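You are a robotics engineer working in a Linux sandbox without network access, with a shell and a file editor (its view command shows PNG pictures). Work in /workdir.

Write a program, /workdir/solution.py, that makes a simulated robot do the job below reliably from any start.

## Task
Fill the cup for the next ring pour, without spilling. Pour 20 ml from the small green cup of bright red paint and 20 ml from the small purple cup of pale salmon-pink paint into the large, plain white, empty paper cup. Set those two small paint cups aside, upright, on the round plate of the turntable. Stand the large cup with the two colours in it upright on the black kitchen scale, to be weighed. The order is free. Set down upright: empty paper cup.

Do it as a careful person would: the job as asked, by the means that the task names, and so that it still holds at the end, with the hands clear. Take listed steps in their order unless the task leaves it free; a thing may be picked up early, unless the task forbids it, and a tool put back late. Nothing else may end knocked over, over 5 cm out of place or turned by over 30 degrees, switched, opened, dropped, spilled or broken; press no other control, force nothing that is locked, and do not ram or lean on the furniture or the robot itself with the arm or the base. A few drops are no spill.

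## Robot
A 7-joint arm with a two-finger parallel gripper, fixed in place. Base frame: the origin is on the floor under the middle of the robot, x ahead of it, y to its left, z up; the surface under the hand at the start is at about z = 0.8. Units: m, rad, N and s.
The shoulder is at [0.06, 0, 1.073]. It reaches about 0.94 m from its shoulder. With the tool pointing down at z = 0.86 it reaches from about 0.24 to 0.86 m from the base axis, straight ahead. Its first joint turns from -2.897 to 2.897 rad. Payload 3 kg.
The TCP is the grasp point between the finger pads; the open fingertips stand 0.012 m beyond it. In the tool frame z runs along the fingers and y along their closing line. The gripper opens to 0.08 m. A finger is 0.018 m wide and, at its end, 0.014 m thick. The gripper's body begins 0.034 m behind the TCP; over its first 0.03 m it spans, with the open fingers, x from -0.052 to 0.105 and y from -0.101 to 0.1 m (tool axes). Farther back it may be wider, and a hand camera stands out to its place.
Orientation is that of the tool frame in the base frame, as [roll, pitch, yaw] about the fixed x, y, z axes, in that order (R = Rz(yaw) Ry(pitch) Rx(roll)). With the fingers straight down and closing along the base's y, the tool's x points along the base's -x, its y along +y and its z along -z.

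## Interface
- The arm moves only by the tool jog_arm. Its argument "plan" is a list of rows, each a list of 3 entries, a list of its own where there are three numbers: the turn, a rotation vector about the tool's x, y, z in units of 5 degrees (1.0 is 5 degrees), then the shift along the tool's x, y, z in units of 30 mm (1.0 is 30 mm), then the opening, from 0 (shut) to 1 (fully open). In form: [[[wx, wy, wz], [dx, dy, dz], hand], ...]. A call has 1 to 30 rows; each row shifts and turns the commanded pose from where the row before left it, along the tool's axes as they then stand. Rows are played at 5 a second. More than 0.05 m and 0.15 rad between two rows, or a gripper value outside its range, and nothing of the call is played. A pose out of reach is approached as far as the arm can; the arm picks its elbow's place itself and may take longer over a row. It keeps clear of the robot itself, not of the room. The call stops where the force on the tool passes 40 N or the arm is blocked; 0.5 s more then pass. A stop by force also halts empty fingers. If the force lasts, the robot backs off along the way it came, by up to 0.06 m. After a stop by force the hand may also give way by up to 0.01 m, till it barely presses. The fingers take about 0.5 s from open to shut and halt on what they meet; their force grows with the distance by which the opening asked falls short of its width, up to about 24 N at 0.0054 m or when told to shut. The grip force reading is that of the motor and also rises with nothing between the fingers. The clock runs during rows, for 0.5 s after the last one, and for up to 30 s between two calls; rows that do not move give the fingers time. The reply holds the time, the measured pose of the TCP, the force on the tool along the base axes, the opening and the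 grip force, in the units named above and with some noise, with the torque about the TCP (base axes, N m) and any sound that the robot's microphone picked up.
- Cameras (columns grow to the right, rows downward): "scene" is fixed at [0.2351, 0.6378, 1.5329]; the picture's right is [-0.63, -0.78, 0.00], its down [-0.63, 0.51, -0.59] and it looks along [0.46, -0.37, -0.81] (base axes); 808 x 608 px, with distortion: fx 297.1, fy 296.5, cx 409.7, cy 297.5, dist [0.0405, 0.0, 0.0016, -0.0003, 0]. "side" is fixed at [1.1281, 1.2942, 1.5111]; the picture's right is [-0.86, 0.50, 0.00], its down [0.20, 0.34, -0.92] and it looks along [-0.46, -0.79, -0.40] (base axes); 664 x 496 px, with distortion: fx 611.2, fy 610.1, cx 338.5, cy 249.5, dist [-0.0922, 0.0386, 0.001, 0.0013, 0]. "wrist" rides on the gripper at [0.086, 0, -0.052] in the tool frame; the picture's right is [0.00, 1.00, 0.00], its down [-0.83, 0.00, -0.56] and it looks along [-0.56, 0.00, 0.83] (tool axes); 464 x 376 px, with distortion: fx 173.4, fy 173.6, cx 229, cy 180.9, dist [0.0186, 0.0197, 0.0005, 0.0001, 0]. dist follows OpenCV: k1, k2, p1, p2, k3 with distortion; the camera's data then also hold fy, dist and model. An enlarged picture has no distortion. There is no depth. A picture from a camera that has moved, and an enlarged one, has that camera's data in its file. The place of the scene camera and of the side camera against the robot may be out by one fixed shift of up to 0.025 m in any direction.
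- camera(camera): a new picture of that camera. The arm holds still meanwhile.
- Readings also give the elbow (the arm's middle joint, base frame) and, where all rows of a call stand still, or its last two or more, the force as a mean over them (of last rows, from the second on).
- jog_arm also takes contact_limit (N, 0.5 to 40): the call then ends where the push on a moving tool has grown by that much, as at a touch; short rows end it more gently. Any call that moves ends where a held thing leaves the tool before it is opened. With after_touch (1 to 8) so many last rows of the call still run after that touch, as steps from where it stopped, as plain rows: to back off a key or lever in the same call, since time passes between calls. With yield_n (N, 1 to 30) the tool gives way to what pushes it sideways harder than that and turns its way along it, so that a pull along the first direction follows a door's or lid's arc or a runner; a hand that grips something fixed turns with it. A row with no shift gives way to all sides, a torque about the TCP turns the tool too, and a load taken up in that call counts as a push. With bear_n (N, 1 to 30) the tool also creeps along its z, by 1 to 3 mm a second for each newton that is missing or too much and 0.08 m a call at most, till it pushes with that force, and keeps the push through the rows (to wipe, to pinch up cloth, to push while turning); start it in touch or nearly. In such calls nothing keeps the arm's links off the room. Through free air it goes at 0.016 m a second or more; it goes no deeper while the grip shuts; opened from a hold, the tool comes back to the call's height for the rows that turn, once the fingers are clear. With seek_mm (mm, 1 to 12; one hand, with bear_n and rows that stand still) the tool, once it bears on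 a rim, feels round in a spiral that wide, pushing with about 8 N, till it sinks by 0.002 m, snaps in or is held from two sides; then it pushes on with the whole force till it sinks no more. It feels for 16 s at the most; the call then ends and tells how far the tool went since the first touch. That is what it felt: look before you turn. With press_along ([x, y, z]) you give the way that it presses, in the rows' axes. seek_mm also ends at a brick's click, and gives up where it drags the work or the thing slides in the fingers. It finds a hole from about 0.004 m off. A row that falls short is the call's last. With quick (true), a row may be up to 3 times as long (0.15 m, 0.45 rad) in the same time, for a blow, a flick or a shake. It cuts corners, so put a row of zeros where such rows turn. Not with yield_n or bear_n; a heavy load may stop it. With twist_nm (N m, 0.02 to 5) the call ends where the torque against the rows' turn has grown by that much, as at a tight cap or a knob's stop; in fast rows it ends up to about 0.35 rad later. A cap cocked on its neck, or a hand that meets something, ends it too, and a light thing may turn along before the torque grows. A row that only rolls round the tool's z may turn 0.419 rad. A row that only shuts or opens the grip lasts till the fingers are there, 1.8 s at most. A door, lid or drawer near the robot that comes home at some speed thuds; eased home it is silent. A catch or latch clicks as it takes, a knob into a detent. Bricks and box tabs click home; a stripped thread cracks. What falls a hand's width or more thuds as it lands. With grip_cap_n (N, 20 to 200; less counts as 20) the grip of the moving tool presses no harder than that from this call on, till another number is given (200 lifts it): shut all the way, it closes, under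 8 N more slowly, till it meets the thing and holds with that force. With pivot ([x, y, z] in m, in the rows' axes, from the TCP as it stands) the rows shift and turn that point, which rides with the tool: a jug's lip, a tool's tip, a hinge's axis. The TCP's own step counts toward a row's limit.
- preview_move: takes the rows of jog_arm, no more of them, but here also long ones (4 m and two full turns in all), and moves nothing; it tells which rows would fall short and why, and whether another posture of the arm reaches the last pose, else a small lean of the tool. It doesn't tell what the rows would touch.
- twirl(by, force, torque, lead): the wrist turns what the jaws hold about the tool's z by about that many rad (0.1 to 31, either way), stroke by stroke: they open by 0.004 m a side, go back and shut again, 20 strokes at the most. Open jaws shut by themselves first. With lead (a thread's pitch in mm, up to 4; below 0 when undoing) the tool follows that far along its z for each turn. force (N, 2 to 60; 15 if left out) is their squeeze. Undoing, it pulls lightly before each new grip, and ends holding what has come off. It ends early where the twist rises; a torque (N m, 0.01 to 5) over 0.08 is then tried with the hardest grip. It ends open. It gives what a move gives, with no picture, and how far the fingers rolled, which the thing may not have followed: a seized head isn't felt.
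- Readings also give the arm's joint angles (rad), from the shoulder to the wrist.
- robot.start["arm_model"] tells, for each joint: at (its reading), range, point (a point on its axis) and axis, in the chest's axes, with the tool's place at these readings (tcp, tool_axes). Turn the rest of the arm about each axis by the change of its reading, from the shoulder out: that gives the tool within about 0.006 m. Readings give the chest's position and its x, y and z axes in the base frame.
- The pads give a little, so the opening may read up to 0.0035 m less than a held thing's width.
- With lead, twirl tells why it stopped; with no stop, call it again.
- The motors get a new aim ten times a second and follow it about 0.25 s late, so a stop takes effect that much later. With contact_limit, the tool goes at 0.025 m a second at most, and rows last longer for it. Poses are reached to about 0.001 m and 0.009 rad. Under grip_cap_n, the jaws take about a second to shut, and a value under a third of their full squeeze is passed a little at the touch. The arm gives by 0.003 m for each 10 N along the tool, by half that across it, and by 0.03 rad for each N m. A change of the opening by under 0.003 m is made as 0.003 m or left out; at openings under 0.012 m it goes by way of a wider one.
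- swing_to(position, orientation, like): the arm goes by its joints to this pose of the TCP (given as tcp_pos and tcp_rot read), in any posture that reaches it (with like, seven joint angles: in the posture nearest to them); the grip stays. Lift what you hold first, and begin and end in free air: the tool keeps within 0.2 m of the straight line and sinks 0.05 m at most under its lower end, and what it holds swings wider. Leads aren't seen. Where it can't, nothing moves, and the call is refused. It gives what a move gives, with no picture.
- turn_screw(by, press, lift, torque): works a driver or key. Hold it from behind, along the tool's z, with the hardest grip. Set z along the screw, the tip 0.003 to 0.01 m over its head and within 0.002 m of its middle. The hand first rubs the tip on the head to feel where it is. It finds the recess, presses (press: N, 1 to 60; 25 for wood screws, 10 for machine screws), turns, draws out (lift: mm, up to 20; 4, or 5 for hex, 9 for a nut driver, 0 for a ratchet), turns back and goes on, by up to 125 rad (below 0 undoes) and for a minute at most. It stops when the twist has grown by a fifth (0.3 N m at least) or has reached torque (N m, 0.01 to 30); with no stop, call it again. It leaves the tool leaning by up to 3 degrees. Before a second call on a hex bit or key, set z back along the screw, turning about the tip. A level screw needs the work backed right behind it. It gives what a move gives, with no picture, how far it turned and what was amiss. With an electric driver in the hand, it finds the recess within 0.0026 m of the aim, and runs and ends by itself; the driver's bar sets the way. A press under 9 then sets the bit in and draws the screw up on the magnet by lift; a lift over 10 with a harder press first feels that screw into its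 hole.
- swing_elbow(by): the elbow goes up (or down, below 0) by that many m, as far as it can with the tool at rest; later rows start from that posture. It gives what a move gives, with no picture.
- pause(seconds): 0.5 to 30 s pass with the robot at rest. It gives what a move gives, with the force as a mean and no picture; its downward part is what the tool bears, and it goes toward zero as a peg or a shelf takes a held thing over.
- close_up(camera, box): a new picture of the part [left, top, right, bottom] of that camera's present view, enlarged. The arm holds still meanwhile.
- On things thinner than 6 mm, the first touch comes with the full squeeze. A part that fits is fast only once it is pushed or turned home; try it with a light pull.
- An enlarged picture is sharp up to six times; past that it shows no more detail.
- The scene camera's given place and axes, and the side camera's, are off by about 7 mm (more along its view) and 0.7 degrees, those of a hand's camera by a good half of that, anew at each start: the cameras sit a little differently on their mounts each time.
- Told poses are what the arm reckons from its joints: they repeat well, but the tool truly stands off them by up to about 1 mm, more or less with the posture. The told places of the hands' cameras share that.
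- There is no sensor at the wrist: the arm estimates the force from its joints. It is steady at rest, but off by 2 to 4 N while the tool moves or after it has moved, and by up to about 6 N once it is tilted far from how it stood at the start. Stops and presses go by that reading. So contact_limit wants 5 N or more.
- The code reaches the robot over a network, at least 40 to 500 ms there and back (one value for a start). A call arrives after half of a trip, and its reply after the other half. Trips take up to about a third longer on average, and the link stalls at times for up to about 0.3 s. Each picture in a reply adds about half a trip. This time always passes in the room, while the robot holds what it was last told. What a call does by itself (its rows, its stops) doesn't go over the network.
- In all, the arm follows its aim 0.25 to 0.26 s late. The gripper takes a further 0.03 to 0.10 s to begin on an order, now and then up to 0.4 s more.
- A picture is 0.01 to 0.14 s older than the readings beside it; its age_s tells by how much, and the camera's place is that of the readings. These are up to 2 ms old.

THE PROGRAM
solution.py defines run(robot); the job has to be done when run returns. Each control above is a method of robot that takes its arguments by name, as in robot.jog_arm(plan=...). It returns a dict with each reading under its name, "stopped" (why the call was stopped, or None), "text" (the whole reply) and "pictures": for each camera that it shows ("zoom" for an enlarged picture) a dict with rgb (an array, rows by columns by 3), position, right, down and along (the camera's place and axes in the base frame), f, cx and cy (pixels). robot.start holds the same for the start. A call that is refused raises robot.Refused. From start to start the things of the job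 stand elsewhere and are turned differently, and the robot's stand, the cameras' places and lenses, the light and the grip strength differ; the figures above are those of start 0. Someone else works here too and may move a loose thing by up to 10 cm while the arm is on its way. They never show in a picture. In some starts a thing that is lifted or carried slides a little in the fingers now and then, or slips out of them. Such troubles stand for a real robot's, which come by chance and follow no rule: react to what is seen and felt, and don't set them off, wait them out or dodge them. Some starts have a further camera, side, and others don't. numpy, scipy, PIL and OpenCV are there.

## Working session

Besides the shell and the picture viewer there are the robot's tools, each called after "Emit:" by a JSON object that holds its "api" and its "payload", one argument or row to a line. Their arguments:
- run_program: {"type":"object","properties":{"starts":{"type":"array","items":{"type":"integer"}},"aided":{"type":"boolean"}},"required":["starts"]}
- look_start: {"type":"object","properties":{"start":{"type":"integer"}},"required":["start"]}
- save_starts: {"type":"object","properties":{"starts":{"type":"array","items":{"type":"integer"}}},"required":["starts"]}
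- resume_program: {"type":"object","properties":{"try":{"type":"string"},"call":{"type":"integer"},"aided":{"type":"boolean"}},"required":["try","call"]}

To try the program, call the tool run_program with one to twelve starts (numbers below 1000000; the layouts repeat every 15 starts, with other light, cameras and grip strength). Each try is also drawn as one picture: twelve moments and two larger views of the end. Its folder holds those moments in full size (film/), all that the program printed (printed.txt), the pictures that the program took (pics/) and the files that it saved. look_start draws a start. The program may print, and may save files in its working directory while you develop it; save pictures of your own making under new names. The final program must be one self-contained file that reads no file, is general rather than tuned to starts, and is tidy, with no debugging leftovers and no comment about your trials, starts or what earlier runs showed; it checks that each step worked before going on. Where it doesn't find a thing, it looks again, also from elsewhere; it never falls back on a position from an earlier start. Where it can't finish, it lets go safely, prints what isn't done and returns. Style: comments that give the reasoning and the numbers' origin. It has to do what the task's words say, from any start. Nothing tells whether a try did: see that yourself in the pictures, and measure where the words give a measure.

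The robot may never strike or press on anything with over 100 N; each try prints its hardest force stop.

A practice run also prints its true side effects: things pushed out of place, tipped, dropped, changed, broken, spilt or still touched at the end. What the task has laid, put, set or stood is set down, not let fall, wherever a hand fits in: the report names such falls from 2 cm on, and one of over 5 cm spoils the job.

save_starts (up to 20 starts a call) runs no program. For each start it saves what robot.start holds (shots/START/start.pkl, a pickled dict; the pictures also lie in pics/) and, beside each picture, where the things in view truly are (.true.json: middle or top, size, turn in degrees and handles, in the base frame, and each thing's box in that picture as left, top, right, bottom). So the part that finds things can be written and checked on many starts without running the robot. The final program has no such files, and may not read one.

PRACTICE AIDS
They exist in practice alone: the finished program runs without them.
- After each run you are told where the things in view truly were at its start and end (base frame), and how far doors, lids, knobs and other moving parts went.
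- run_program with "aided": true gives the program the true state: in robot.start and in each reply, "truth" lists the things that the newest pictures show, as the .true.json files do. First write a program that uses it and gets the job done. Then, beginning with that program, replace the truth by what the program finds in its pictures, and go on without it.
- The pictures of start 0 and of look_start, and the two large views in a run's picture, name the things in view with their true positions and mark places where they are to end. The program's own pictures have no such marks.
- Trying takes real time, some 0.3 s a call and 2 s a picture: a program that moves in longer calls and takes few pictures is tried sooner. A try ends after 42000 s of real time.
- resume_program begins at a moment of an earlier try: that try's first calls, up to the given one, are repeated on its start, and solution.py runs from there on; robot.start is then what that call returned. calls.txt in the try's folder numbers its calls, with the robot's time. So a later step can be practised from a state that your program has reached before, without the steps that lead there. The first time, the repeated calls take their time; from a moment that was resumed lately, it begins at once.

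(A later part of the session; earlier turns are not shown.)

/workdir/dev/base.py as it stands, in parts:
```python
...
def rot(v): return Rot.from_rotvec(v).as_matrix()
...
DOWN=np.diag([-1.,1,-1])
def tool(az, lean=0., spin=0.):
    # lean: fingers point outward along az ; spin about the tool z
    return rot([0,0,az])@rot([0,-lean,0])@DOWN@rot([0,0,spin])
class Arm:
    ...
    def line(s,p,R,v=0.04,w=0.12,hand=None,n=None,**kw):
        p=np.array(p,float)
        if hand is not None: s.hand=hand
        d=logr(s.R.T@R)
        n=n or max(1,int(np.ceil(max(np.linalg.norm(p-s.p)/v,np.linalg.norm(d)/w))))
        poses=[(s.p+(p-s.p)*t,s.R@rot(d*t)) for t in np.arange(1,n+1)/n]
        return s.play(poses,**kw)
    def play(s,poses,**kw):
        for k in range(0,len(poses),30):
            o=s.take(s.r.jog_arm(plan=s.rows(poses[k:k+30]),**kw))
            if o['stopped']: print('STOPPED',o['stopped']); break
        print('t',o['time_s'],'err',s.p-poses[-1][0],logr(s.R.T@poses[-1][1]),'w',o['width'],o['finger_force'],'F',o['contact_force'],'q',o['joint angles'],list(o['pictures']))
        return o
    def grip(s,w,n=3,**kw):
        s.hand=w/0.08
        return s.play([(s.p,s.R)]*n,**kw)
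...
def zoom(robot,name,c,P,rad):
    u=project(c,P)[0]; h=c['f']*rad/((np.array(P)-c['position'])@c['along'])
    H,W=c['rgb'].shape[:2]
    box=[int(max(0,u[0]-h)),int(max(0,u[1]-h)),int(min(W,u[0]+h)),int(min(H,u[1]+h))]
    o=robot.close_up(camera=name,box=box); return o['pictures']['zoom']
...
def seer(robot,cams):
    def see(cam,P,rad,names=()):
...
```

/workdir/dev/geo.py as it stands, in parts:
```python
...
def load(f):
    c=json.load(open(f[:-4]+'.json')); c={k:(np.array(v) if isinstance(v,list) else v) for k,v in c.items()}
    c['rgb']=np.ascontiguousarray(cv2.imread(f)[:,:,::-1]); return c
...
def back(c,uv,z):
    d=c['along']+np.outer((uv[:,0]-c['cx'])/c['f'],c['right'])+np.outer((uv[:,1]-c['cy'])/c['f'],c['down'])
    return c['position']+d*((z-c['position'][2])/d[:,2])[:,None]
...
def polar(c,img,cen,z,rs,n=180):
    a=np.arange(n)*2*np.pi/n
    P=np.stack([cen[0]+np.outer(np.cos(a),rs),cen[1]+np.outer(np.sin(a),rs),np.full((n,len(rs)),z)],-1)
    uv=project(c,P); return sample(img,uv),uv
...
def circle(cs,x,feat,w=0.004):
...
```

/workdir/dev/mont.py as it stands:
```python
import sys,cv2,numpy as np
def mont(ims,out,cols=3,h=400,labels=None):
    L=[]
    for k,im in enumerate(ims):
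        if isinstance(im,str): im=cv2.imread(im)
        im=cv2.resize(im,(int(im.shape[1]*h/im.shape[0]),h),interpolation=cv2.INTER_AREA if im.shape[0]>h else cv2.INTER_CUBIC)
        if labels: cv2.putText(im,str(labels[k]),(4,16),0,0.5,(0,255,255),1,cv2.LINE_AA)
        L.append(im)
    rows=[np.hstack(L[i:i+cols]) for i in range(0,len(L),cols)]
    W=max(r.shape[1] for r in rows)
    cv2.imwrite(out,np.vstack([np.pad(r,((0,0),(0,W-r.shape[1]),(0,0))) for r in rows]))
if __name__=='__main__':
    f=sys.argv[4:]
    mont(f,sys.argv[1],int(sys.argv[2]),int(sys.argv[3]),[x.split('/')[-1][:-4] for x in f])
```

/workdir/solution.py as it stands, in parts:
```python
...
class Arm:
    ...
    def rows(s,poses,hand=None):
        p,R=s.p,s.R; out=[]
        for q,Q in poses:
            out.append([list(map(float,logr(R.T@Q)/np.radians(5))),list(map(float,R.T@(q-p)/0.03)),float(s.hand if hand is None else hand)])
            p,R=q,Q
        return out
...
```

View /workdir/v/a.png

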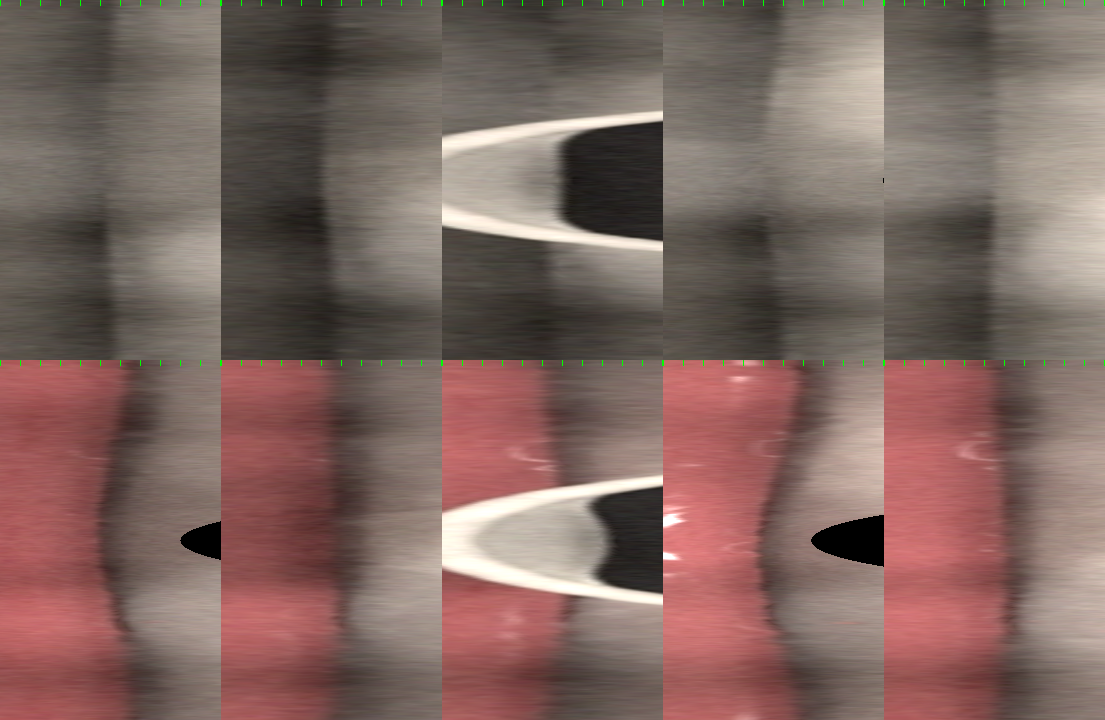

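```bash
cd /workdir; python3 - <<'EOF'
import sys; sys.path.insert(0,'dev')
from geo import *
from scipy.ndimage import gaussian_filter
E=[load(f) for f in sorted(glob.glob('runs/006_start0/pics/*zoom.png'))[-10:-5]]
F=[load(f) for f in sorted(glob.glob('runs/005_start0/pics/*zoom.png'))[-10:-5]]
lum=lambda S:S.mean(2)
for idx in ([0,1,2,3,4],[0,1,3],[1,3],[0,2]):
    print(idx)
    print('floor',circle([E[i] for i in idx],[0.4661,-0.0989,0.8255,0.0303],lambda S:np.gradient(gaussian_filter(lum(S),(2,2)),axis=1),0.0015))
    print('paint',circle([F[i] for i in idx],[0.4661,-0.0989,0.836,0.031],lambda S:-np.gradient(gaussian_filter(S[...,0]-S[...,1]*0,(1,1)),axis=1),0.002))
# oval rim
def fit2(cs,x):
  for it in range(4):
    pts=[]
    for c in cs:
        rs=x[3]+np.linspace(-0.004,0.004,81); im=cv2.GaussianBlur(c['rgb'].astype('f4'),(0,0),1)
        S,uv=polar(c,im,x,x[2],rs); s=lum(S)-0.5*(np.roll(lum(S),15,1)+np.roll(lum(S),-15,1)); s[:,:15]=-99;s[:,-15:]=-99; ok=np.isfinite(S).all((1,2)); k=np.argmax(np.nan_to_num(s),1)
        pts.append(uv[np.arange(len(k)),k][ok])
    def f(x):
        o=[]
        for c,u in zip(cs,pts):
            d=back(c,u,x[2])[:,:2]-x[:2]; a=np.arctan2(d[:,1],d[:,0]); o.append(np.linalg.norm(d,axis=1)-x[3]-x[4]*np.cos(2*a)-x[5]*np.sin(2*a))
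        return np.concatenate(o)
    r=least_squares(f,x,loss='cauchy',f_scale=0.0003); x=r.x
  return x,np.median(abs(r.fun))
for V in (E,F): print('rim',fit2(V,np.array([0.4661,-0.0989,0.906,0.0405,0,0])))
print(E[0]['position'],E[0]['along'])
EOF
```

```text
[0, 1, 2, 3, 4]
floor (array([ 0.4663, -0.0989,  0.8261,  0.0305]), np.float64(0.00017961393553945007))
paint (array([ 0.4666, -0.0991,  0.8355,  0.0311]), np.float64(0.00020639371605531837))
[0, 1, 3]
floor (array([ 0.4664, -0.099 ,  0.8258,  0.0305]), np.float64(0.00011216077731580724))
paint (array([ 0.4668, -0.0991,  0.8361,  0.031 ]), np.float64(0.00013508973854509457))
[1, 3]
floor (array([ 0.4666, -0.0991,  0.8252,  0.0306]), np.float64(5.99649279134553e-05))
paint (array([ 0.4668, -0.0992,  0.8358,  0.031 ]), np.float64(0.00018947672337582544))
[0, 2]
floor (array([ 0.4663, -0.0989,  0.8263,  0.0304]), np.float64(0.00012435366375487637))
paint (array([ 0.4667, -0.099 ,  0.8349,  0.0313]), np.float64(9.630913092141188e-05))
rim (array([ 0.4667, -0.0989,  0.9055,  0.0418, -0.0001,  0.    ]), np.float64(0.00013669611606680803))
rim (array([ 0.4668, -0.099 ,  0.9054,  0.0418, -0.0001,  0.    ]), np.float64(0.00018451055027031085))
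[ 0.469  -0.0991  0.9996] [ 0.557  -0.0014 -0.8305]
```

```bash
cd /workdir; tail -1 runs/005_start0/calls.txt; cat dev/base.py - > solution.py <<'EOF'
def run(robot):
    a=Arm(robot); a.hand=1; see=seer(robot,{})
    pan=np.array([0.468,-0.1,0.818]); red=np.array([0.911,0.15,0.838])
    a.line([0.75,0.13,1.05],tool(0.17,0.0,0))
    for x,y in ((0.86,0.14),(0.82,0.18),(0.82,0.10)):
        a.line([x-0.03,y,1.02],tool(0.17,0.1,0)); see('wrist',red+[0,0,0.01],0.045)
    a.line([0.75,0.13,1.05],tool(0.17,0.3,-1.6))
    R=tool(0.1,0.45,-np.pi)
    a.line(red+[-0.04,0,0.1],R)
    a.line(red+[0,0,0.045],R,v=0.015); see('wrist',red,0.06)
    a.line(red,R,v=0.008)
    see('side',red,0.08,['red paint cup'])
    for w in [0.06,0.056,0.052,0.049]:
        a.grip(w,n=3)
    see('side',red,0.08,['red paint cup'])
    a.line(red+[0,0,0.04],R,v=0.008)
    a.line(red+[-0.06,0,0.12],R,v=0.012)
    see('wrist',a.p,0.05,['red paint cup'])
    Rz=lambda t: rot([0,0,t])
    # pour direction: tool -x, now pointing to the robot
    u0=-np.array([np.cos(0.1),np.sin(0.1),0]); az=np.radians(-50)
    turn=np.radians(-50)-(0.1+np.pi)+2*np.pi
    print(turn)
    a.line([0.62,0.05,1.02],R,v=0.015)
    turn=np.radians(50)-(0.1+np.pi)
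    a.play([(a.p,Rz(turn*t)@R) for t in np.linspace(0,1,30)[1:]])
    R0=Rz(turn)@R; u=Rz(turn)@u0
    def pose(al):
        Q=rot(np.cross([0,0,1.],u)*al)
        L=pan+u*0.004+[0,0,0.084+0.012+max(0.04,0.056*np.cos(al))]
        return L-Q@(u*0.026+[0,0,0.016]),Q@R0
    a.line(*pose(0),v=0.015)
    al=0
    for d in [30,40,45,50,55,60,65,70,80,88]:
        n=int(np.ceil((d-al)/2))
        a.play([pose(np.radians(x)) for x in np.linspace(al,d,n+1)[1:]]); al=d
        o=robot.pause(seconds=3 if d<80 else 8)
        robot.camera(camera='wrist')
        see('side',pan+[-0.03,0,0.08],0.1,['red paint cup'])
    a.play([pose(np.radians(x)) for x in np.linspace(al,0,25)[1:]])
    see('scene',pan+[-0.1,0,0],0.04)
    a.line([0.6,0.2,1.0],R0,v=0.02)
    a.line([0.6,0.2,0.85],R0,v=0.02)
    a.line([0.6,0.2,0.838],R0,v=0.004)
    a.grip(0.08,n=4)
    a.line([0.6,0.2,0.98],R0)
    for off,R in [([0.086,0,0.13],DOWN),([0.05,0,0.13],DOWN),([0.02,0,0.13],DOWN),([0.086,0.04,0.13],DOWN),([0.06,0.0,0.22],DOWN)]:
        a.line(pan+off,R)
        see('wrist',pan+[0,0,0.05],0.075)
EOF
python3 - <<'EOF'
s=open('/workdir/solution.py').read()
# turn the other way round: joint 7 has to unwind from about -2.9
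s=s.replace("    turn=np.radians(50)-(0.1+np.pi)\n","    turn=np.radians(50)-(0.1+np.pi)\n    print('spin',turn)\n")
open('/workdir/solution.py','w').write(s)
EOF
```

```text
126 154.6 s close_up
```

Emit:
{"api": "resume_program", "payload": {
  "try": "runs/005_start0",
  "call": 126,
  "aided": true
}}

```text
start 0: the program ran to its end; ended at 287 s after 93 calls; force stops 0; side effects: none; picture: runs/007_start0/film.png
truly, at the start (base frame, m): red paint cup middle [0.911, 0.15, 0.827], turned -90.0 degrees; empty pouring cup middle [0.595, 0.201, 0.842], turned 87.0 degrees; turntable plate top [0.45, 0.53, 0.87], turned -90.0 degrees; salmon paint cup middle [0.603, 0.068, 0.827], turned -59.0 degrees; kitchen scale pan top [0.468, -0.1, 0.818], turned -90.0 degrees; kitchen scale middle [0.45, -0.1, 0.809], turned -90.0 degrees; kitchen scale tare button middle [0.364, -0.155, 0.819], slid to -0.0 (shut 0.0, open 0.002); navy paint cup middle [0.732, 0.063, 0.827], turned -90.0 degrees
truly, at the end (base frame, m): red paint cup middle [0.598, 0.198, 0.827], turned 137.0 degrees; empty pouring cup middle [0.468, -0.1, 0.86], turned 88.0 degrees; turntable plate top [0.45, 0.53, 0.87], turned -90.0 degrees; salmon paint cup middle [0.606, 0.07, 0.827], turned -59.0 degrees; kitchen scale pan top [0.468, -0.1, 0.818], turned -90.0 degrees; kitchen scale middle [0.45, -0.1, 0.809], turned -90.0 degrees; kitchen scale tare button middle [0.364, -0.155, 0.819], slid to -0.0 (shut 0.0, open 0.002); airbrush middle [0.66, -0.291, 0.806], turned 82.0 degrees; airbrush trigger middle [0.693, -0.284, 0.807], slid to -0.0 (shut 0.0, open 0.004); navy paint cup middle [0.732, 0.063, 0.827], turned -90.0 degrees; rose paint cup middle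 [0.811, 0.076, 0.827], turned -90.0 degrees; wet painting middle [0.868, -0.179, 0.826], turned -96.0 degrees; magenta paint cup middle [0.824, 0.144, 0.827], turned -90.0 degrees
truly, parts that move: kitchen scale tare button slides from 0 (shut) to 2 (open) mm: -0 at the start, -0 to -0 on the way, -0 at the end; airbrush trigger slides from 0 (shut) to 4 (open) mm: -0 at the start, -0 to -0 on the way, -0 at the end; second leg lock turns from 0 (shut) to 70 (open) degrees: -0 at the start, -0 to -0 on the way, -0 at the end; torch gas knob turns from 0 (shut) to 120 (open) degrees: 0 at the start, 0 to 0 on the way, 0 at the end; torch ignition button slides from 0 (shut) to 5 (open) mm: -0 at the start, -0 to -0 on the way, -0 at the end; second tripod leg slides from 0 (shut) to 180 (open) mm: -0 at the start, -0 to -0 on the way, -0 at the end; turntable turns from 0 (shut) to 360 (open) degrees: -0 at the start, -0 to -0 on the way, -0 at the end
0.972], 'size': [0.059, 0.054, 0.054], 'yaw': 140.0, 'tilt': 70, 'foot_top_z': [0.936, 1.008]}
t 242.0 err [-0.0009 -0.0001  0.0002] [0.0056 0.0017 0.0005] w 0.0535 16.3 F [0.8, -2.8, 0.0] q [-0.379, 0.723, 0.586, 1.948, -1.044, 2.477, -0.255] []
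    red paint cup {'name': 'red paint cup', 'centre': [0.449, -0.12, 0.978], 'size': [0.059, 0.054, 0.054], 'yaw': 140.0, 'tilt': 80, 'foot_top_z': [0.945, 1.011]}
STOPPED stopped in row 4: the arm was blocked (hand on something outside); the commanded pose is now the measured one
t 252.6 err [0.0032 0.0019 0.0056] [-0.0043  0.0285 -0.0145] w 0.0535 15.6 F [0.5, -3.3, -0.8] q [-0.326, 0.764, 0.545, 1.915, -1.082, 2.567, -0.267] []
    red paint cup {'name': 'red paint cup', 'centre': [0.456, -0.115, 0.987], 'size': [0.059, 0.054, 0.054], 'yaw': 141.0, 'tilt': 86, 'foot_top_z': [0.956, 1.017]}
t 267.1 err [-0.0008 -0.0001 -0.0022] [ 0.0086 -0.004  -0.0001] w 0.0535 16.3 F [1.3, 0.4, 2.6] q [-0.911, -0.124, 0.761, 2.498, -0.353, 1.011, -0.806] []
t 271.8 err [-0.0003  0.0007  0.    ] [-0.0033 -0.001   0.0035] w 0.0535 16.1 F [2.7, -1.1, 0.2] q [-0.318, 0.581, 0.918, 1.648, -0.564, 1.609, -0.141] []
t 274.1 err [-0.0002 -0.0001  0.0006] [-0.0029  0.003   0.0026] w 0.0535 16.4 F [1.1, -1.2, 1.5] q [-0.246, 0.785, 0.789, 1.726, -0.705, 1.37, -0.042] []
t 275.5 err [ 0.0001 -0.0003  0.0001] [ 0.0006  0.003  -0.0046] w 0.0535 16.2 F [1.2, -0.7, 1.2] q [-0.237, 0.805, 0.773, 1.724, -0.712, 1.354, -0.03] []
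t 277.1 err [0.     0.     0.0001] [0. 0. 0.] w 0.08 0.1 F [1.1, -0.7, 1.3] q [-0.237, 0.805, 0.773, 1.724, -0.712, 1.354, -0.03] []
t 278.5 err [ 0.0006  0.0007 -0.0004] [-0.0003 -0.002  -0.0028] w 0.08 0.1 F [1.5, -1.6, 0.1] q [-0.298, 0.599, 0.887, 1.663, -0.569, 1.573, -0.127] []
t 280.9 err [-0.0001 -0.0008  0.0009] [ 0.0016 -0.001   0.0056] w 0.08 0.1 F [0.9, 0.8, 0.1] q [-0.972, 0.066, 0.771, 2.356, -0.068, 0.74, -0.159] []
t 282.2 err [ 0.0005  0.0006 -0.0005] [-0.0016 -0.002  -0.0016] w 0.08 0.0 F [1.9, -0.1, 0.9] q [-0.974, -0.059, 0.763, 2.475, 0.059, 0.71, -0.255] []
t 283.5 err [0.0005 0.0002 0.0004] [-0.0016  0.002   0.0004] w 0.08 0.1 F [1.2, 0.9, -0.1] q [-1.021, -0.18, 0.806, 2.567, 0.199, 0.705, -0.374] []
t 284.9 err [-0.0005  0.      0.0001] [-0.0036 -0.002   0.0006] w 0.08 0.1 F [0.5, 0.0, 0.1] q [-1.011, 0.049, 0.89, 2.381, -0.063, 0.733, -0.075] []
t 286.5 err [ 0.0004 -0.0001 -0.0004] [ 0.0016  0.002  -0.0016] w 0.08 0.2 F [0.5, 1.4, 0.7] q [-1.051, -0.243, 0.813, 2.346, 0.215, 0.974, -0.374] []
```

```bash
cd /workdir; P=runs/007_start0/pics; head -32 runs/007_start0/printed.txt | tail -24 | cut -c1-190; Z=($(ls $P/*zoom.png | tail -23)); W=($(ls $P/*wrist.png | tail -15)); python3 dev/mont.py v/a.png 5 260 ${Z[@]:3:14} ${W[1]} ${W[3]} ${W[5]} ${W[7]} ${Z[17]} ${Z[19]}
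```

```text
    red paint cup {'name': 'red paint cup', 'centre': [0.911, 0.15, 0.827], 'size': [0.059, 0.054, 0.054], 'yaw': -90.0, 'tilt': 0, 'foot_top_z': [0.8, 0.854]}
t 172.8 err [-0.0001 -0.0001 -0.0001] [0. 0. 0.] w 0.0598 0.1 F [1.3, 0.7, 1.3] q [-0.049, 1.239, 0.428, 0.902, -0.621, 0.646, -2.812] []
t 174.1 err [0.0001 0.     0.    ] [0. 0. 0.] w 0.0562 0.8 F [1.4, 0.5, 1.4] q [-0.051, 1.239, 0.428, 0.902, -0.621, 0.646, -2.812] []
t 175.3 err [0.     0.0001 0.0001] [0. 0. 0.] w 0.0547 13.2 F [1.4, 0.8, 1.6] q [-0.049, 1.239, 0.428, 0.902, -0.621, 0.646, -2.812] []
t 176.5 err [-0.0001  0.      0.0001] [0. 0. 0.] w 0.0537 16.7 F [1.2, 0.9, 1.5] q [-0.049, 1.239, 0.428, 0.902, -0.621, 0.646, -2.81] []
    red paint cup {'name': 'red paint cup', 'centre': [0.913, 0.149, 0.827], 'size': [0.059, 0.054, 0.054], 'yaw': -87.0, 'tilt': 0, 'foot_top_z': [0.8, 0.855]}
t 178.5 err [-0.0002  0.0005 -0.0002] [ 0.0033  0.001  -0.0036] w 0.0536 16.3 F [0.9, 0.6, 1.0] q [-0.059, 1.162, 0.44, 0.941, -0.611, 0.686, -2.803] []
t 180.9 err [-0.0008  0.0001  0.0004] [-0.0002 -0.002   0.0036] w 0.0536 16.0 F [0.8, 0.3, -0.4] q [-0.182, 0.796, 0.485, 1.414, -0.614, 0.606, -2.71] []
    red paint cup {'name': 'red paint cup', 'centre': [0.853, 0.149, 0.947], 'size': [0.059, 0.054, 0.054], 'yaw': -87.0, 'tilt': 0, 'foot_top_z': [0.92, 0.975]}
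2.168928027592628
t 185.5 err [ 0.0001  0.0004 -0.0002] [ 0.001  -0.002   0.0054] w 0.0536 16.8 F [0.4, 0.1, 0.2] q [-0.719, -0.056, 0.819, 2.426, 0.124, 0.302, -3.25] []
spin -2.3689280275926285
t 191.9 err [-0.0003  0.0001 -0.0007] [ 0.0086 -0.006  -0.0001] w 0.0536 16.3 F [2.0, -0.3, -0.3] q [-0.552, 0.435, 0.857, 1.749, -0.546, 1.543, -0.407] []
t 195.9 err [ 0.0005 -0.0003 -0.0004] [-0.0007  0.005  -0.0019] w 0.0536 16.0 F [1.9, -0.6, 0.3] q [-0.873, -0.129, 0.721, 2.501, -0.354, 1.0, -0.806] []
t 199.5 err [ 0.0001 -0.0005 -0.0004] [-0.0044 -0.0074 -0.0028] w 0.0536 16.4 F [3.0, -3.0, -0.1] q [-0.822, 0.213, 0.86, 2.271, -0.782, 1.602, -0.431] []
    red paint cup {'name': 'red paint cup', 'centre': [0.445, -0.126, 0.954], 'size': [0.059, 0.054, 0.054], 'yaw': 138.0, 'tilt': 30, 'foot_top_z': [0.916, 0.992]}
t 205.1 err [-0.0002  0.0007  0.    ] [-0.0003  0.0051 -0.    ] w 0.0536 16.3 F [2.0, -2.1, -0.1] q [-0.726, 0.337, 0.822, 2.197, -0.859, 1.798, -0.36] []
    red paint cup {'name': 'red paint cup', 'centre': [0.445, -0.126, 0.955], 'size': [0.059, 0.054, 0.054], 'yaw': 138.0, 'tilt': 40, 'foot_top_z': [0.916, 0.994]}
t 210.3 err [-0.0001 -0.0004  0.    ] [0.0027 0.0033 0.006 ] w 0.0536 16.7 F [1.6, -0.5, -0.2] q [-0.674, 0.401, 0.791, 2.157, -0.894, 1.899, -0.335] []
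    red paint cup {'name': 'red paint cup', 'centre': [0.445, -0.127, 0.956], 'size': [0.059, 0.054, 0.054], 'yaw': 138.0, 'tilt': 45, 'foot_top_z': [0.917, 0.995]}
t 215.6 err [ 0.     -0.0003  0.0003] [-0.0002 -0.0004 -0.0057] w 0.0535 16.1 F [2.5, -1.9, 0.2] q [-0.62, 0.452, 0.761, 2.124, -0.923, 1.993, -0.305] []
    red paint cup {'name': 'red paint cup', 'centre': [0.445, -0.126, 0.959], 'size': [0.059, 0.054, 0.054], 'yaw': 139.0, 'tilt': 50, 'foot_top_z': [0.92, 0.999]}
t 220.8 err [ 0.     -0.0001 -0.0003] [-0.0005 -0.0041 -0.    ] w 0.0535 16.5 F [1.9, -2.4, 0.4] q [-0.569, 0.504, 0.73, 2.087, -0.946, 2.086, -0.293] []
    red paint cup {'name': 'red paint cup', 'centre': [0.446, -0.126, 0.962], 'size': [0.059, 0.054, 0.054], 'yaw': 139.0, 'tilt': 55, 'foot_top_z': [0.923, 1.001]}
```

View /workdir/v/a.png

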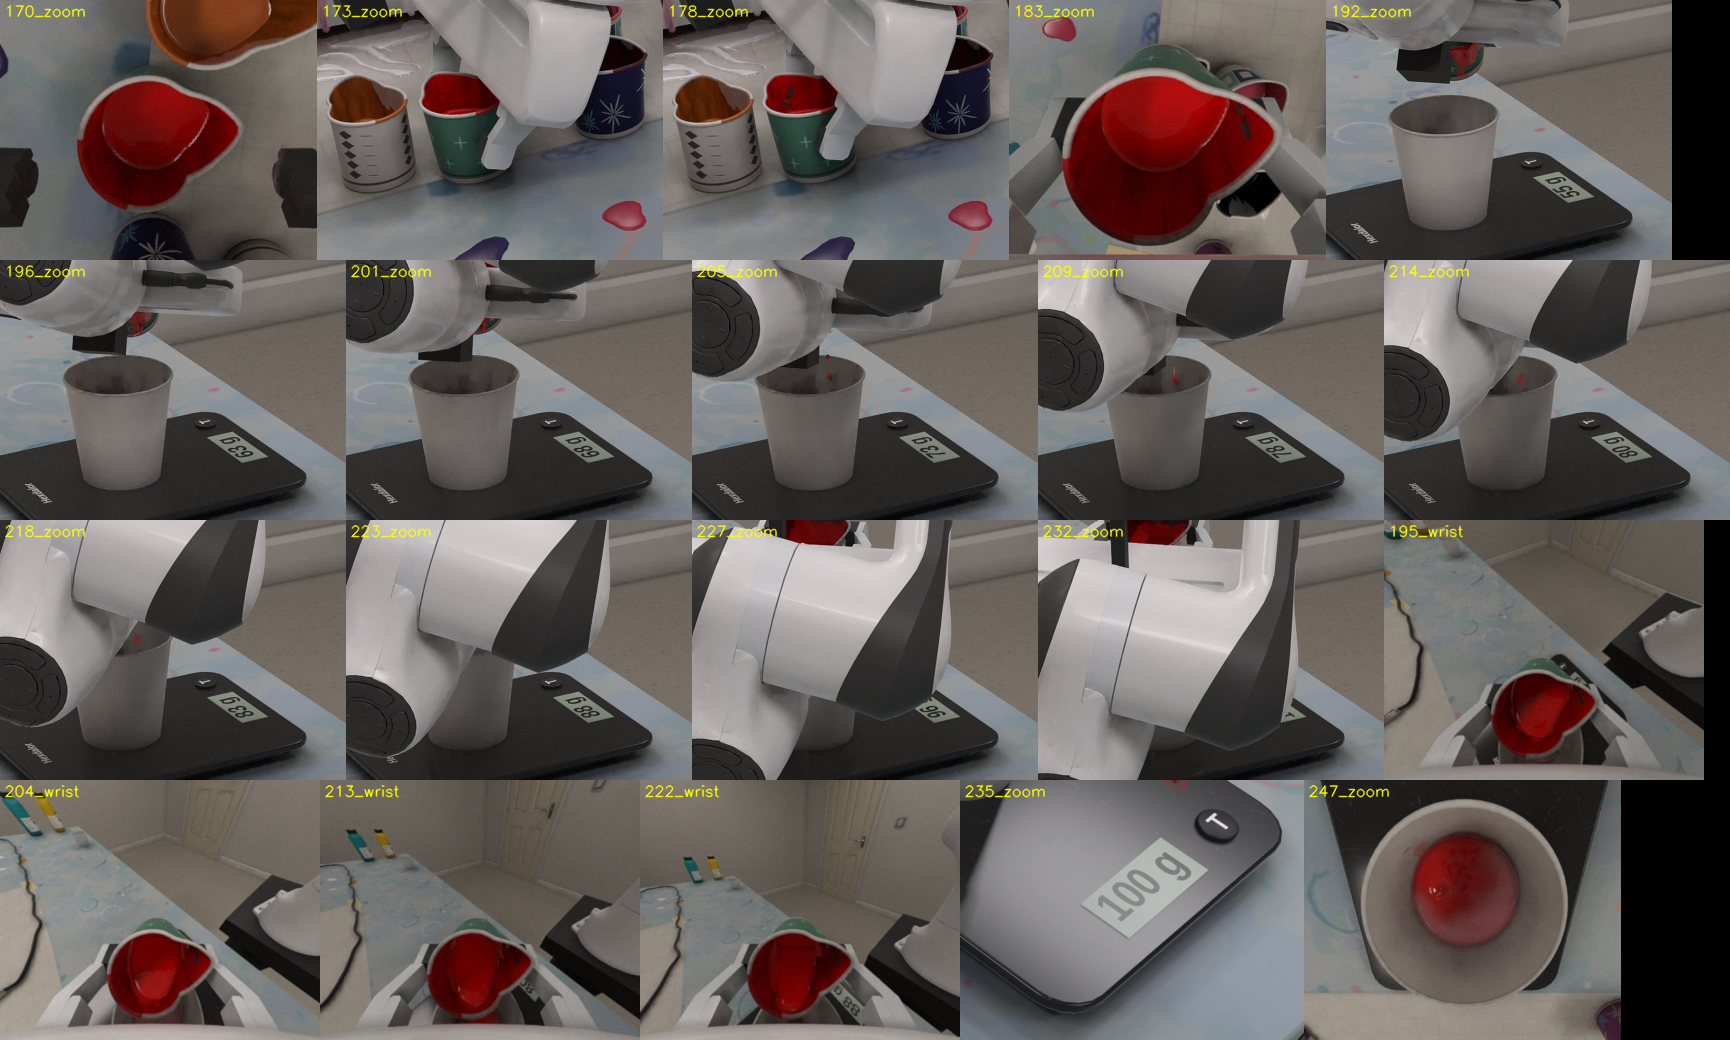

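```bash
cd /workdir; python3 - <<'EOF'
import sys; sys.path.insert(0,'dev')
from geo import *
from mont import mont
from scipy.ndimage import gaussian_filter
F=[load(f) for f in sorted(glob.glob('runs/005_start0/pics/*zoom.png'))[-10:-5]]
G=[load(f) for f in sorted(glob.glob('runs/007_start0/pics/*zoom.png'))[-5:]]
for idx in ([0,1,2,3,4],[0,1,3],[1,3],[0,2]):
    print('paint',circle([G[i] for i in idx],[0.4661,-0.0989,0.850,0.033],lambda S:-np.gradient(gaussian_filter(S[...,0]-S[...,1],(1,1)),axis=1),0.003))
    print('     ',circle([F[i] for i in idx],[0.4661,-0.0989,0.836,0.031],lambda S:-np.gradient(gaussian_filter(S[...,0]-S[...,1],(1,1)),axis=1),0.003))
w=sorted(glob.glob('runs/007_start0/pics/*wrist.png'))[-1]
mont([G[0]['rgb'][...,::-1],G[2]['rgb'][...,::-1],G[3]['rgb'][...,::-1],w,'runs/007_start0/pics/235_zoom.png','runs/007_start0/pics/213_wrist.png'],'v/a.png',3,440)
EOF
```

```text
paint (array([ 0.4665, -0.0991,  0.848 ,  0.033 ]), np.float64(0.00022920347711051156))
      (array([ 0.4667, -0.0991,  0.8355,  0.0312]), np.float64(0.00018430086038860594))
paint (array([ 0.4666, -0.0991,  0.8485,  0.033 ]), np.float64(0.00012432173713135958))
      (array([ 0.4668, -0.0991,  0.8359,  0.0311]), np.float64(0.00013614188849652917))
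paint (array([ 0.4666, -0.099 ,  0.8487,  0.0329]), np.float64(0.00012222900549628546))
      (array([ 0.4669, -0.0993,  0.8355,  0.0312]), np.float64(0.00016936248291524875))
paint (array([ 0.4667, -0.099 ,  0.8464,  0.0335]), np.float64(0.00018323663657850153))
      (array([ 0.4668, -0.0991,  0.835 ,  0.0313]), np.float64(7.138154993455506e-05))
```

View /workdir/v/a.png

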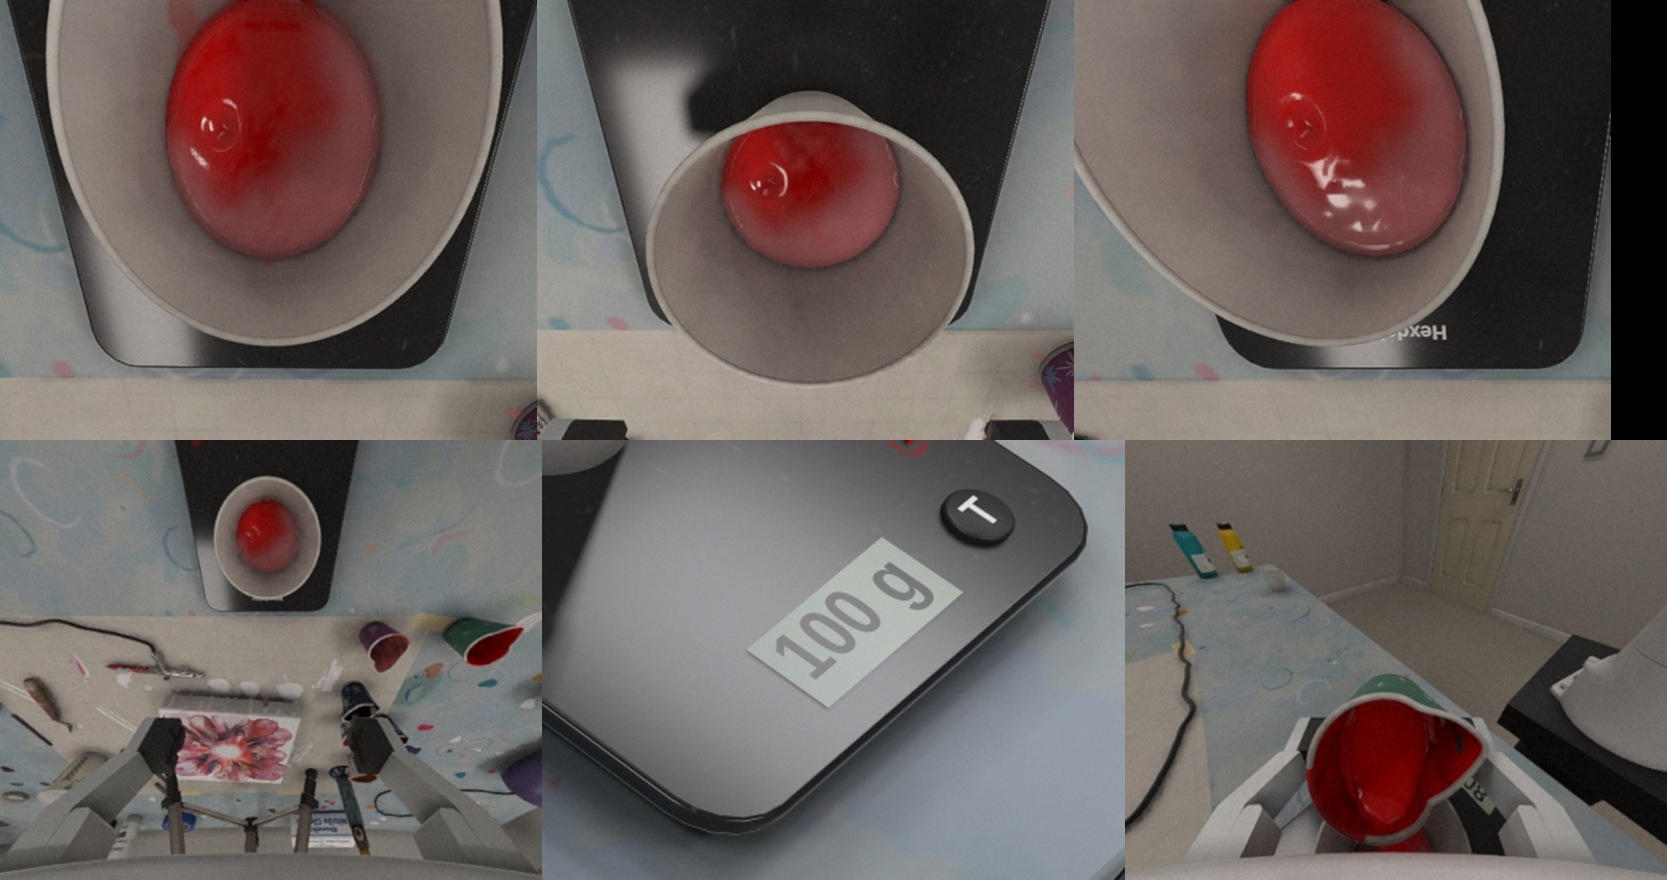

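```bash
cd /workdir; ls runs/007_start0/film; python3 - <<'EOF'
import sys; sys.path.insert(0,'dev')
from geo import *
from mont import mont
P='runs/007_start0/pics/'
ims=[cv2.imread(P+f'{n}_zoom.png')[0:400,120:620] for n in (192,196,201,205,209,214)]
mont(ims+[P+'183_zoom.png',sorted(glob.glob(P+'*wrist.png'))[-5]],'v/a.png',4,340)
EOF
```

```text
00_77s.png
01_93s.png
02_110s.png
03_126s.png
04_143s.png
05_159s.png
06_169s.png
07_192s.png
08_214s.png
09_240s.png
10_267s.png
11_287s.png
```

View /workdir/v/a.png

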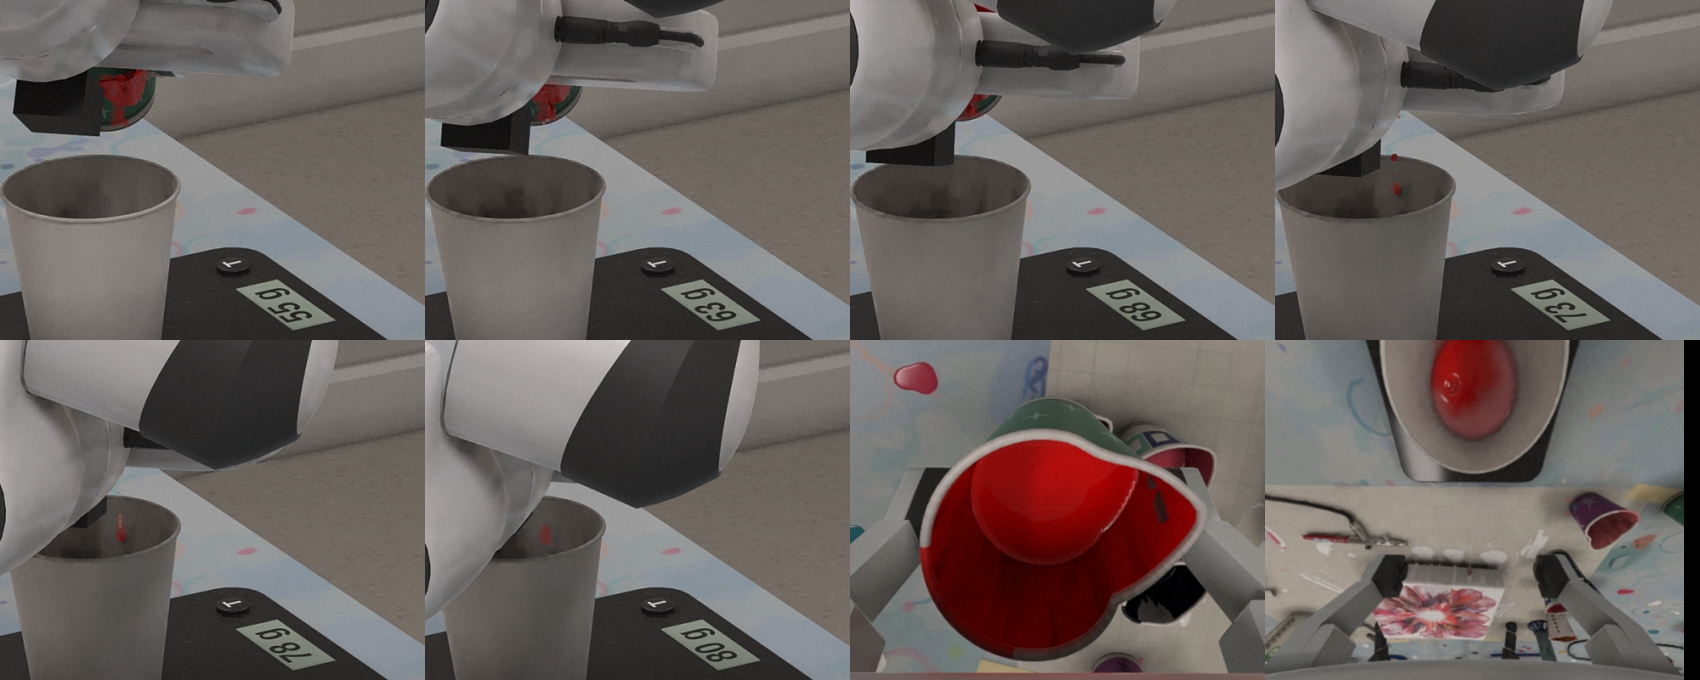

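```bash
cd /workdir; python3 dev/mont.py v/a.png 3 420 shots/{1,2,4,6,7,12}/pics/000_side.png
```

```text
(no output)
```

View /workdir/v/a.png

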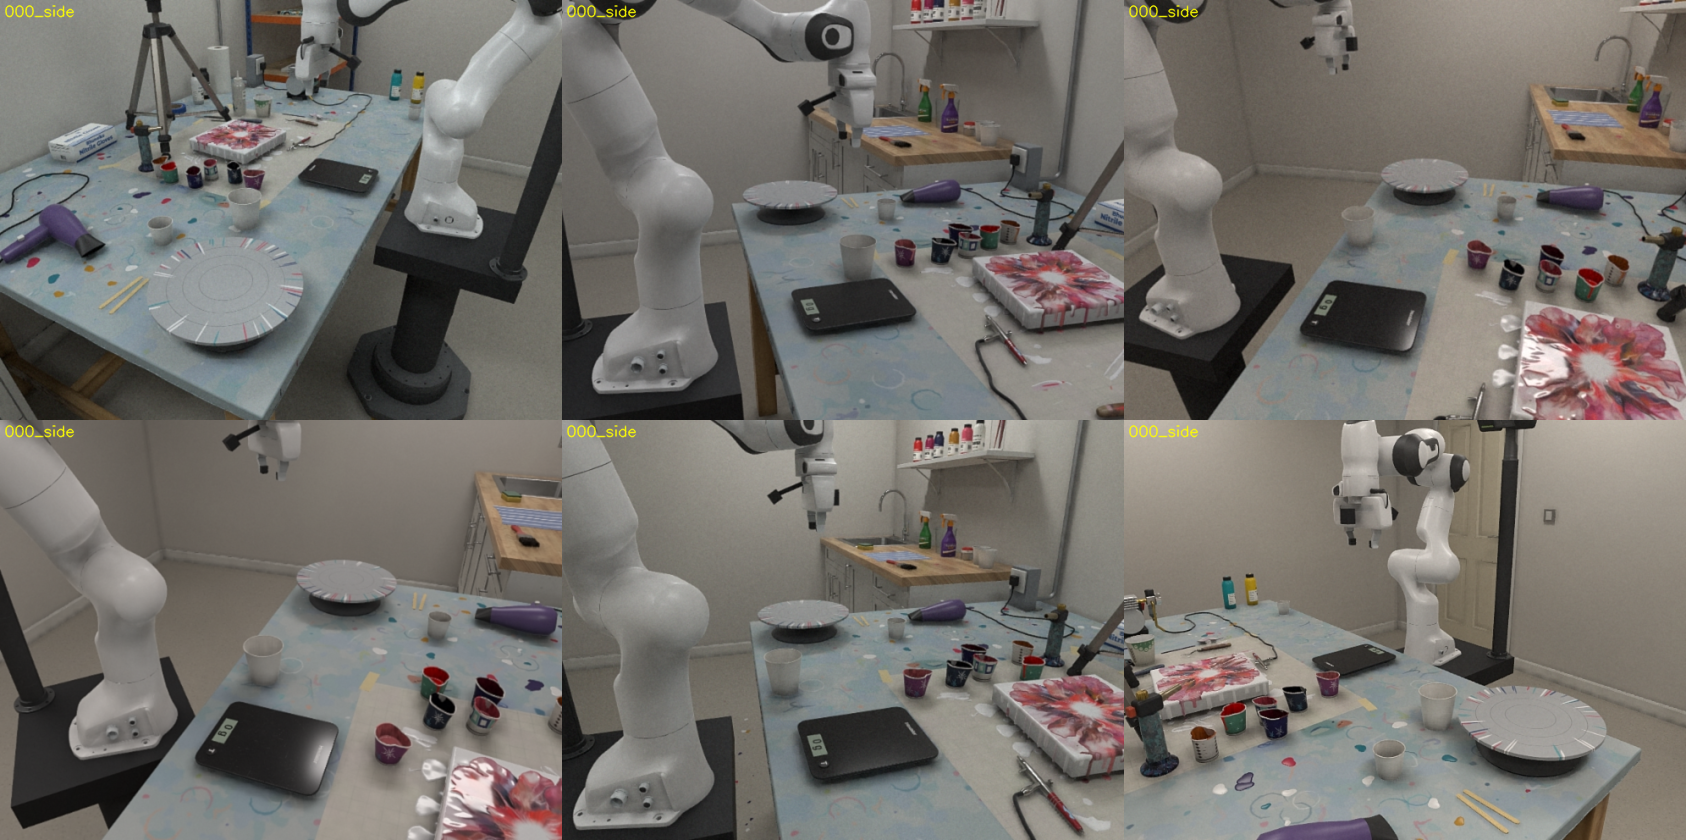

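```bash
cd /workdir; cat > dev/collect.py <<'EOF'
import numpy as np, cv2, pickle, json
from scipy.spatial.transform import Rotation
def rot(v): return Rotation.from_rotvec(v).as_matrix()
def rotvec(R): return Rotation.from_matrix(R).as_rotvec()
DOWN=np.diag([-1.,1,-1]); UP=np.array([0,0,1.]); SH=np.array([0.06,0,1.073])
def wrap(a,low=-np.pi): return (a-low)%(2*np.pi)+low
def heading(a): return np.array([np.cos(a),np.sin(a),0.])
def az(p): return np.arctan2(p[1]-SH[1],p[0]-SH[0])
def tool(yaw,pitch=0.): return rot(UP*yaw)@rot([0,pitch,0])@DOWN
def split(p,R):
    x,y,z,w=Rotation.from_matrix(R@DOWN).as_quat(); yaw=2*np.arctan2(z,w)
    return np.r_[az(p),np.hypot(*(p-SH)[:2]),p[2],wrap(yaw-az(p),-2.35),rotvec(rot(-UP*yaw)@R@DOWN)[:2]]
def join(s):
    return np.r_[SH[:2],s[2]]+s[1]*heading(s[0]),rot(UP*(s[0]+s[3]))@rot([s[4],s[5],0])@DOWN
class Arm:
    def __init__(s,r): s.r=r; s.take(r.start); s.hand=1.; s.log=[]
    def take(s,o): s.o=o; s.p=np.array(o['tcp_pos']); s.R=Rotation.from_euler('xyz',o['tcp_rot']).as_matrix(); return o
    def move(s,p,R):
        a,b=split(s.p,s.R),split(np.array(p),R); d=b-a
        n=int(np.ceil(max(np.linalg.norm([d[0]*max(a[1],b[1]),d[1],d[2]])/0.04,np.hypot(d[0]+d[3],np.linalg.norm(d[4:]))/0.12,1)))
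        poses=[join(a+d*t) for t in np.arange(1,n+1)/n]
        for k in range(0,n,30):
            p,R=s.p,s.R; rows=[]
            for q,Q in poses[k:k+30]:
                rows.append([(rotvec(R.T@Q)/np.radians(5)).tolist(),(R.T@(q-p)/0.03).tolist(),s.hand]); p,R=q,Q
            o=s.take(s.r.jog_arm(plan=rows))
            if o['stopped']: print('STOP',o['stopped'])
        e=np.linalg.norm(s.p-p)
        if e>0.004: print('short',e,p,o['joint angles'])
    def pic(s,tag,box=None):
        o=s.r.camera(camera='wrist') if box is None else s.r.close_up(camera='wrist',box=[int(round(x)) for x in box])
        c=dict(o['pictures']['wrist' if box is None else 'zoom']); c['tag']=tag; c['p']=s.p; c['R']=s.R; c['truth']=o.get('truth'); c['q']=s.o['joint angles']
        c['png']=cv2.imencode('.png',c.pop('rgb'))[1]; s.log.append(c)
    def zoom(s,tag,P,rad):
        d=s.R.T@(P-s.p)-CAM; z=d@AL; u=229+173.4*d[1]/z; v=181+173.4*(d@DN)/z; h=173.4*rad/z
        s.pic(tag,[max(0,u-h),max(0,v-h),min(464,u+h),min(376,v+h)])
CAM=np.array([0.086,0,-0.052]); AL=np.array([-0.5626,0,0.8267]); DN=np.array([-0.8267,0,-0.5626])
def view(c,dist):
    p=c-tool(az(c))@(CAM+AL*dist); r=np.hypot(*(p-SH)[:2])
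    return p-heading(az(c))*max(0,r-0.68),tool(az(c))
def run(robot):
    a=Arm(robot); T={t['name']:t for t in robot.start['truth']}
    angles=[-0.75,0,0.75]
    if az(a.p)>0: angles=angles[::-1]
    for an in angles:
        a.move(np.r_[SH[:2],1.15]+0.38*heading(an),tool(an,0.1))
        a.pic('wide')
        for box in ([0,0,232,188],[232,0,464,188],[116,0,348,188],[116,130,348,318],[0,100,232,288],[232,100,464,288]): a.pic('tile',box)
    big=np.array(T['empty pouring cup']['centre']); big[2]=0.884
    for spin,pitch,dist,du,dv in [(0,0,0.32,0,0),(0,0.5,0.2,0,-0.3),(1.4,-0.2,0.17,0.35,0),(-1.4,-0.2,0.17,-0.35,0),(0,0,0.16,0,0)]:
        R=tool(az(big)+spin,pitch)
        a.move(big-R@(CAM+dist*(AL+du*np.array([0,1,0])+dv*DN)),R); a.zoom('cal',big,0.07)
    a.move(np.r_[a.p[:2],1.06],a.R)
    for n,key,z,dist,rad in [('turntable plate','top',0.87,0.36,0.2),('kitchen scale pan','top',0.818,0.34,0.18),('salmon paint cup','centre',0.854,0.3,0.06),('red paint cup','centre',0.854,0.3,0.06)]:
        c=np.array(T[n][key]); c[2]=z
        p,R=view(c,dist); a.move(p,R); a.zoom(n,c,rad)
        if 'cup' in n:
            a.zoom('stereo '+n,c,0.2)
            for dx,dy in [(0,0.04),(0,-0.04),(0.04,0),(-0.04,0)]:
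                a.move(p+R@np.array([dx,dy,0]),R); a.zoom('stereo '+n,c,0.2)
            a.zoom(n,c,0.06)
    pickle.dump(a.log,open('data.pkl','wb'))
EOF
cp dev/collect.py solution.py
```

```text
(no output)
```

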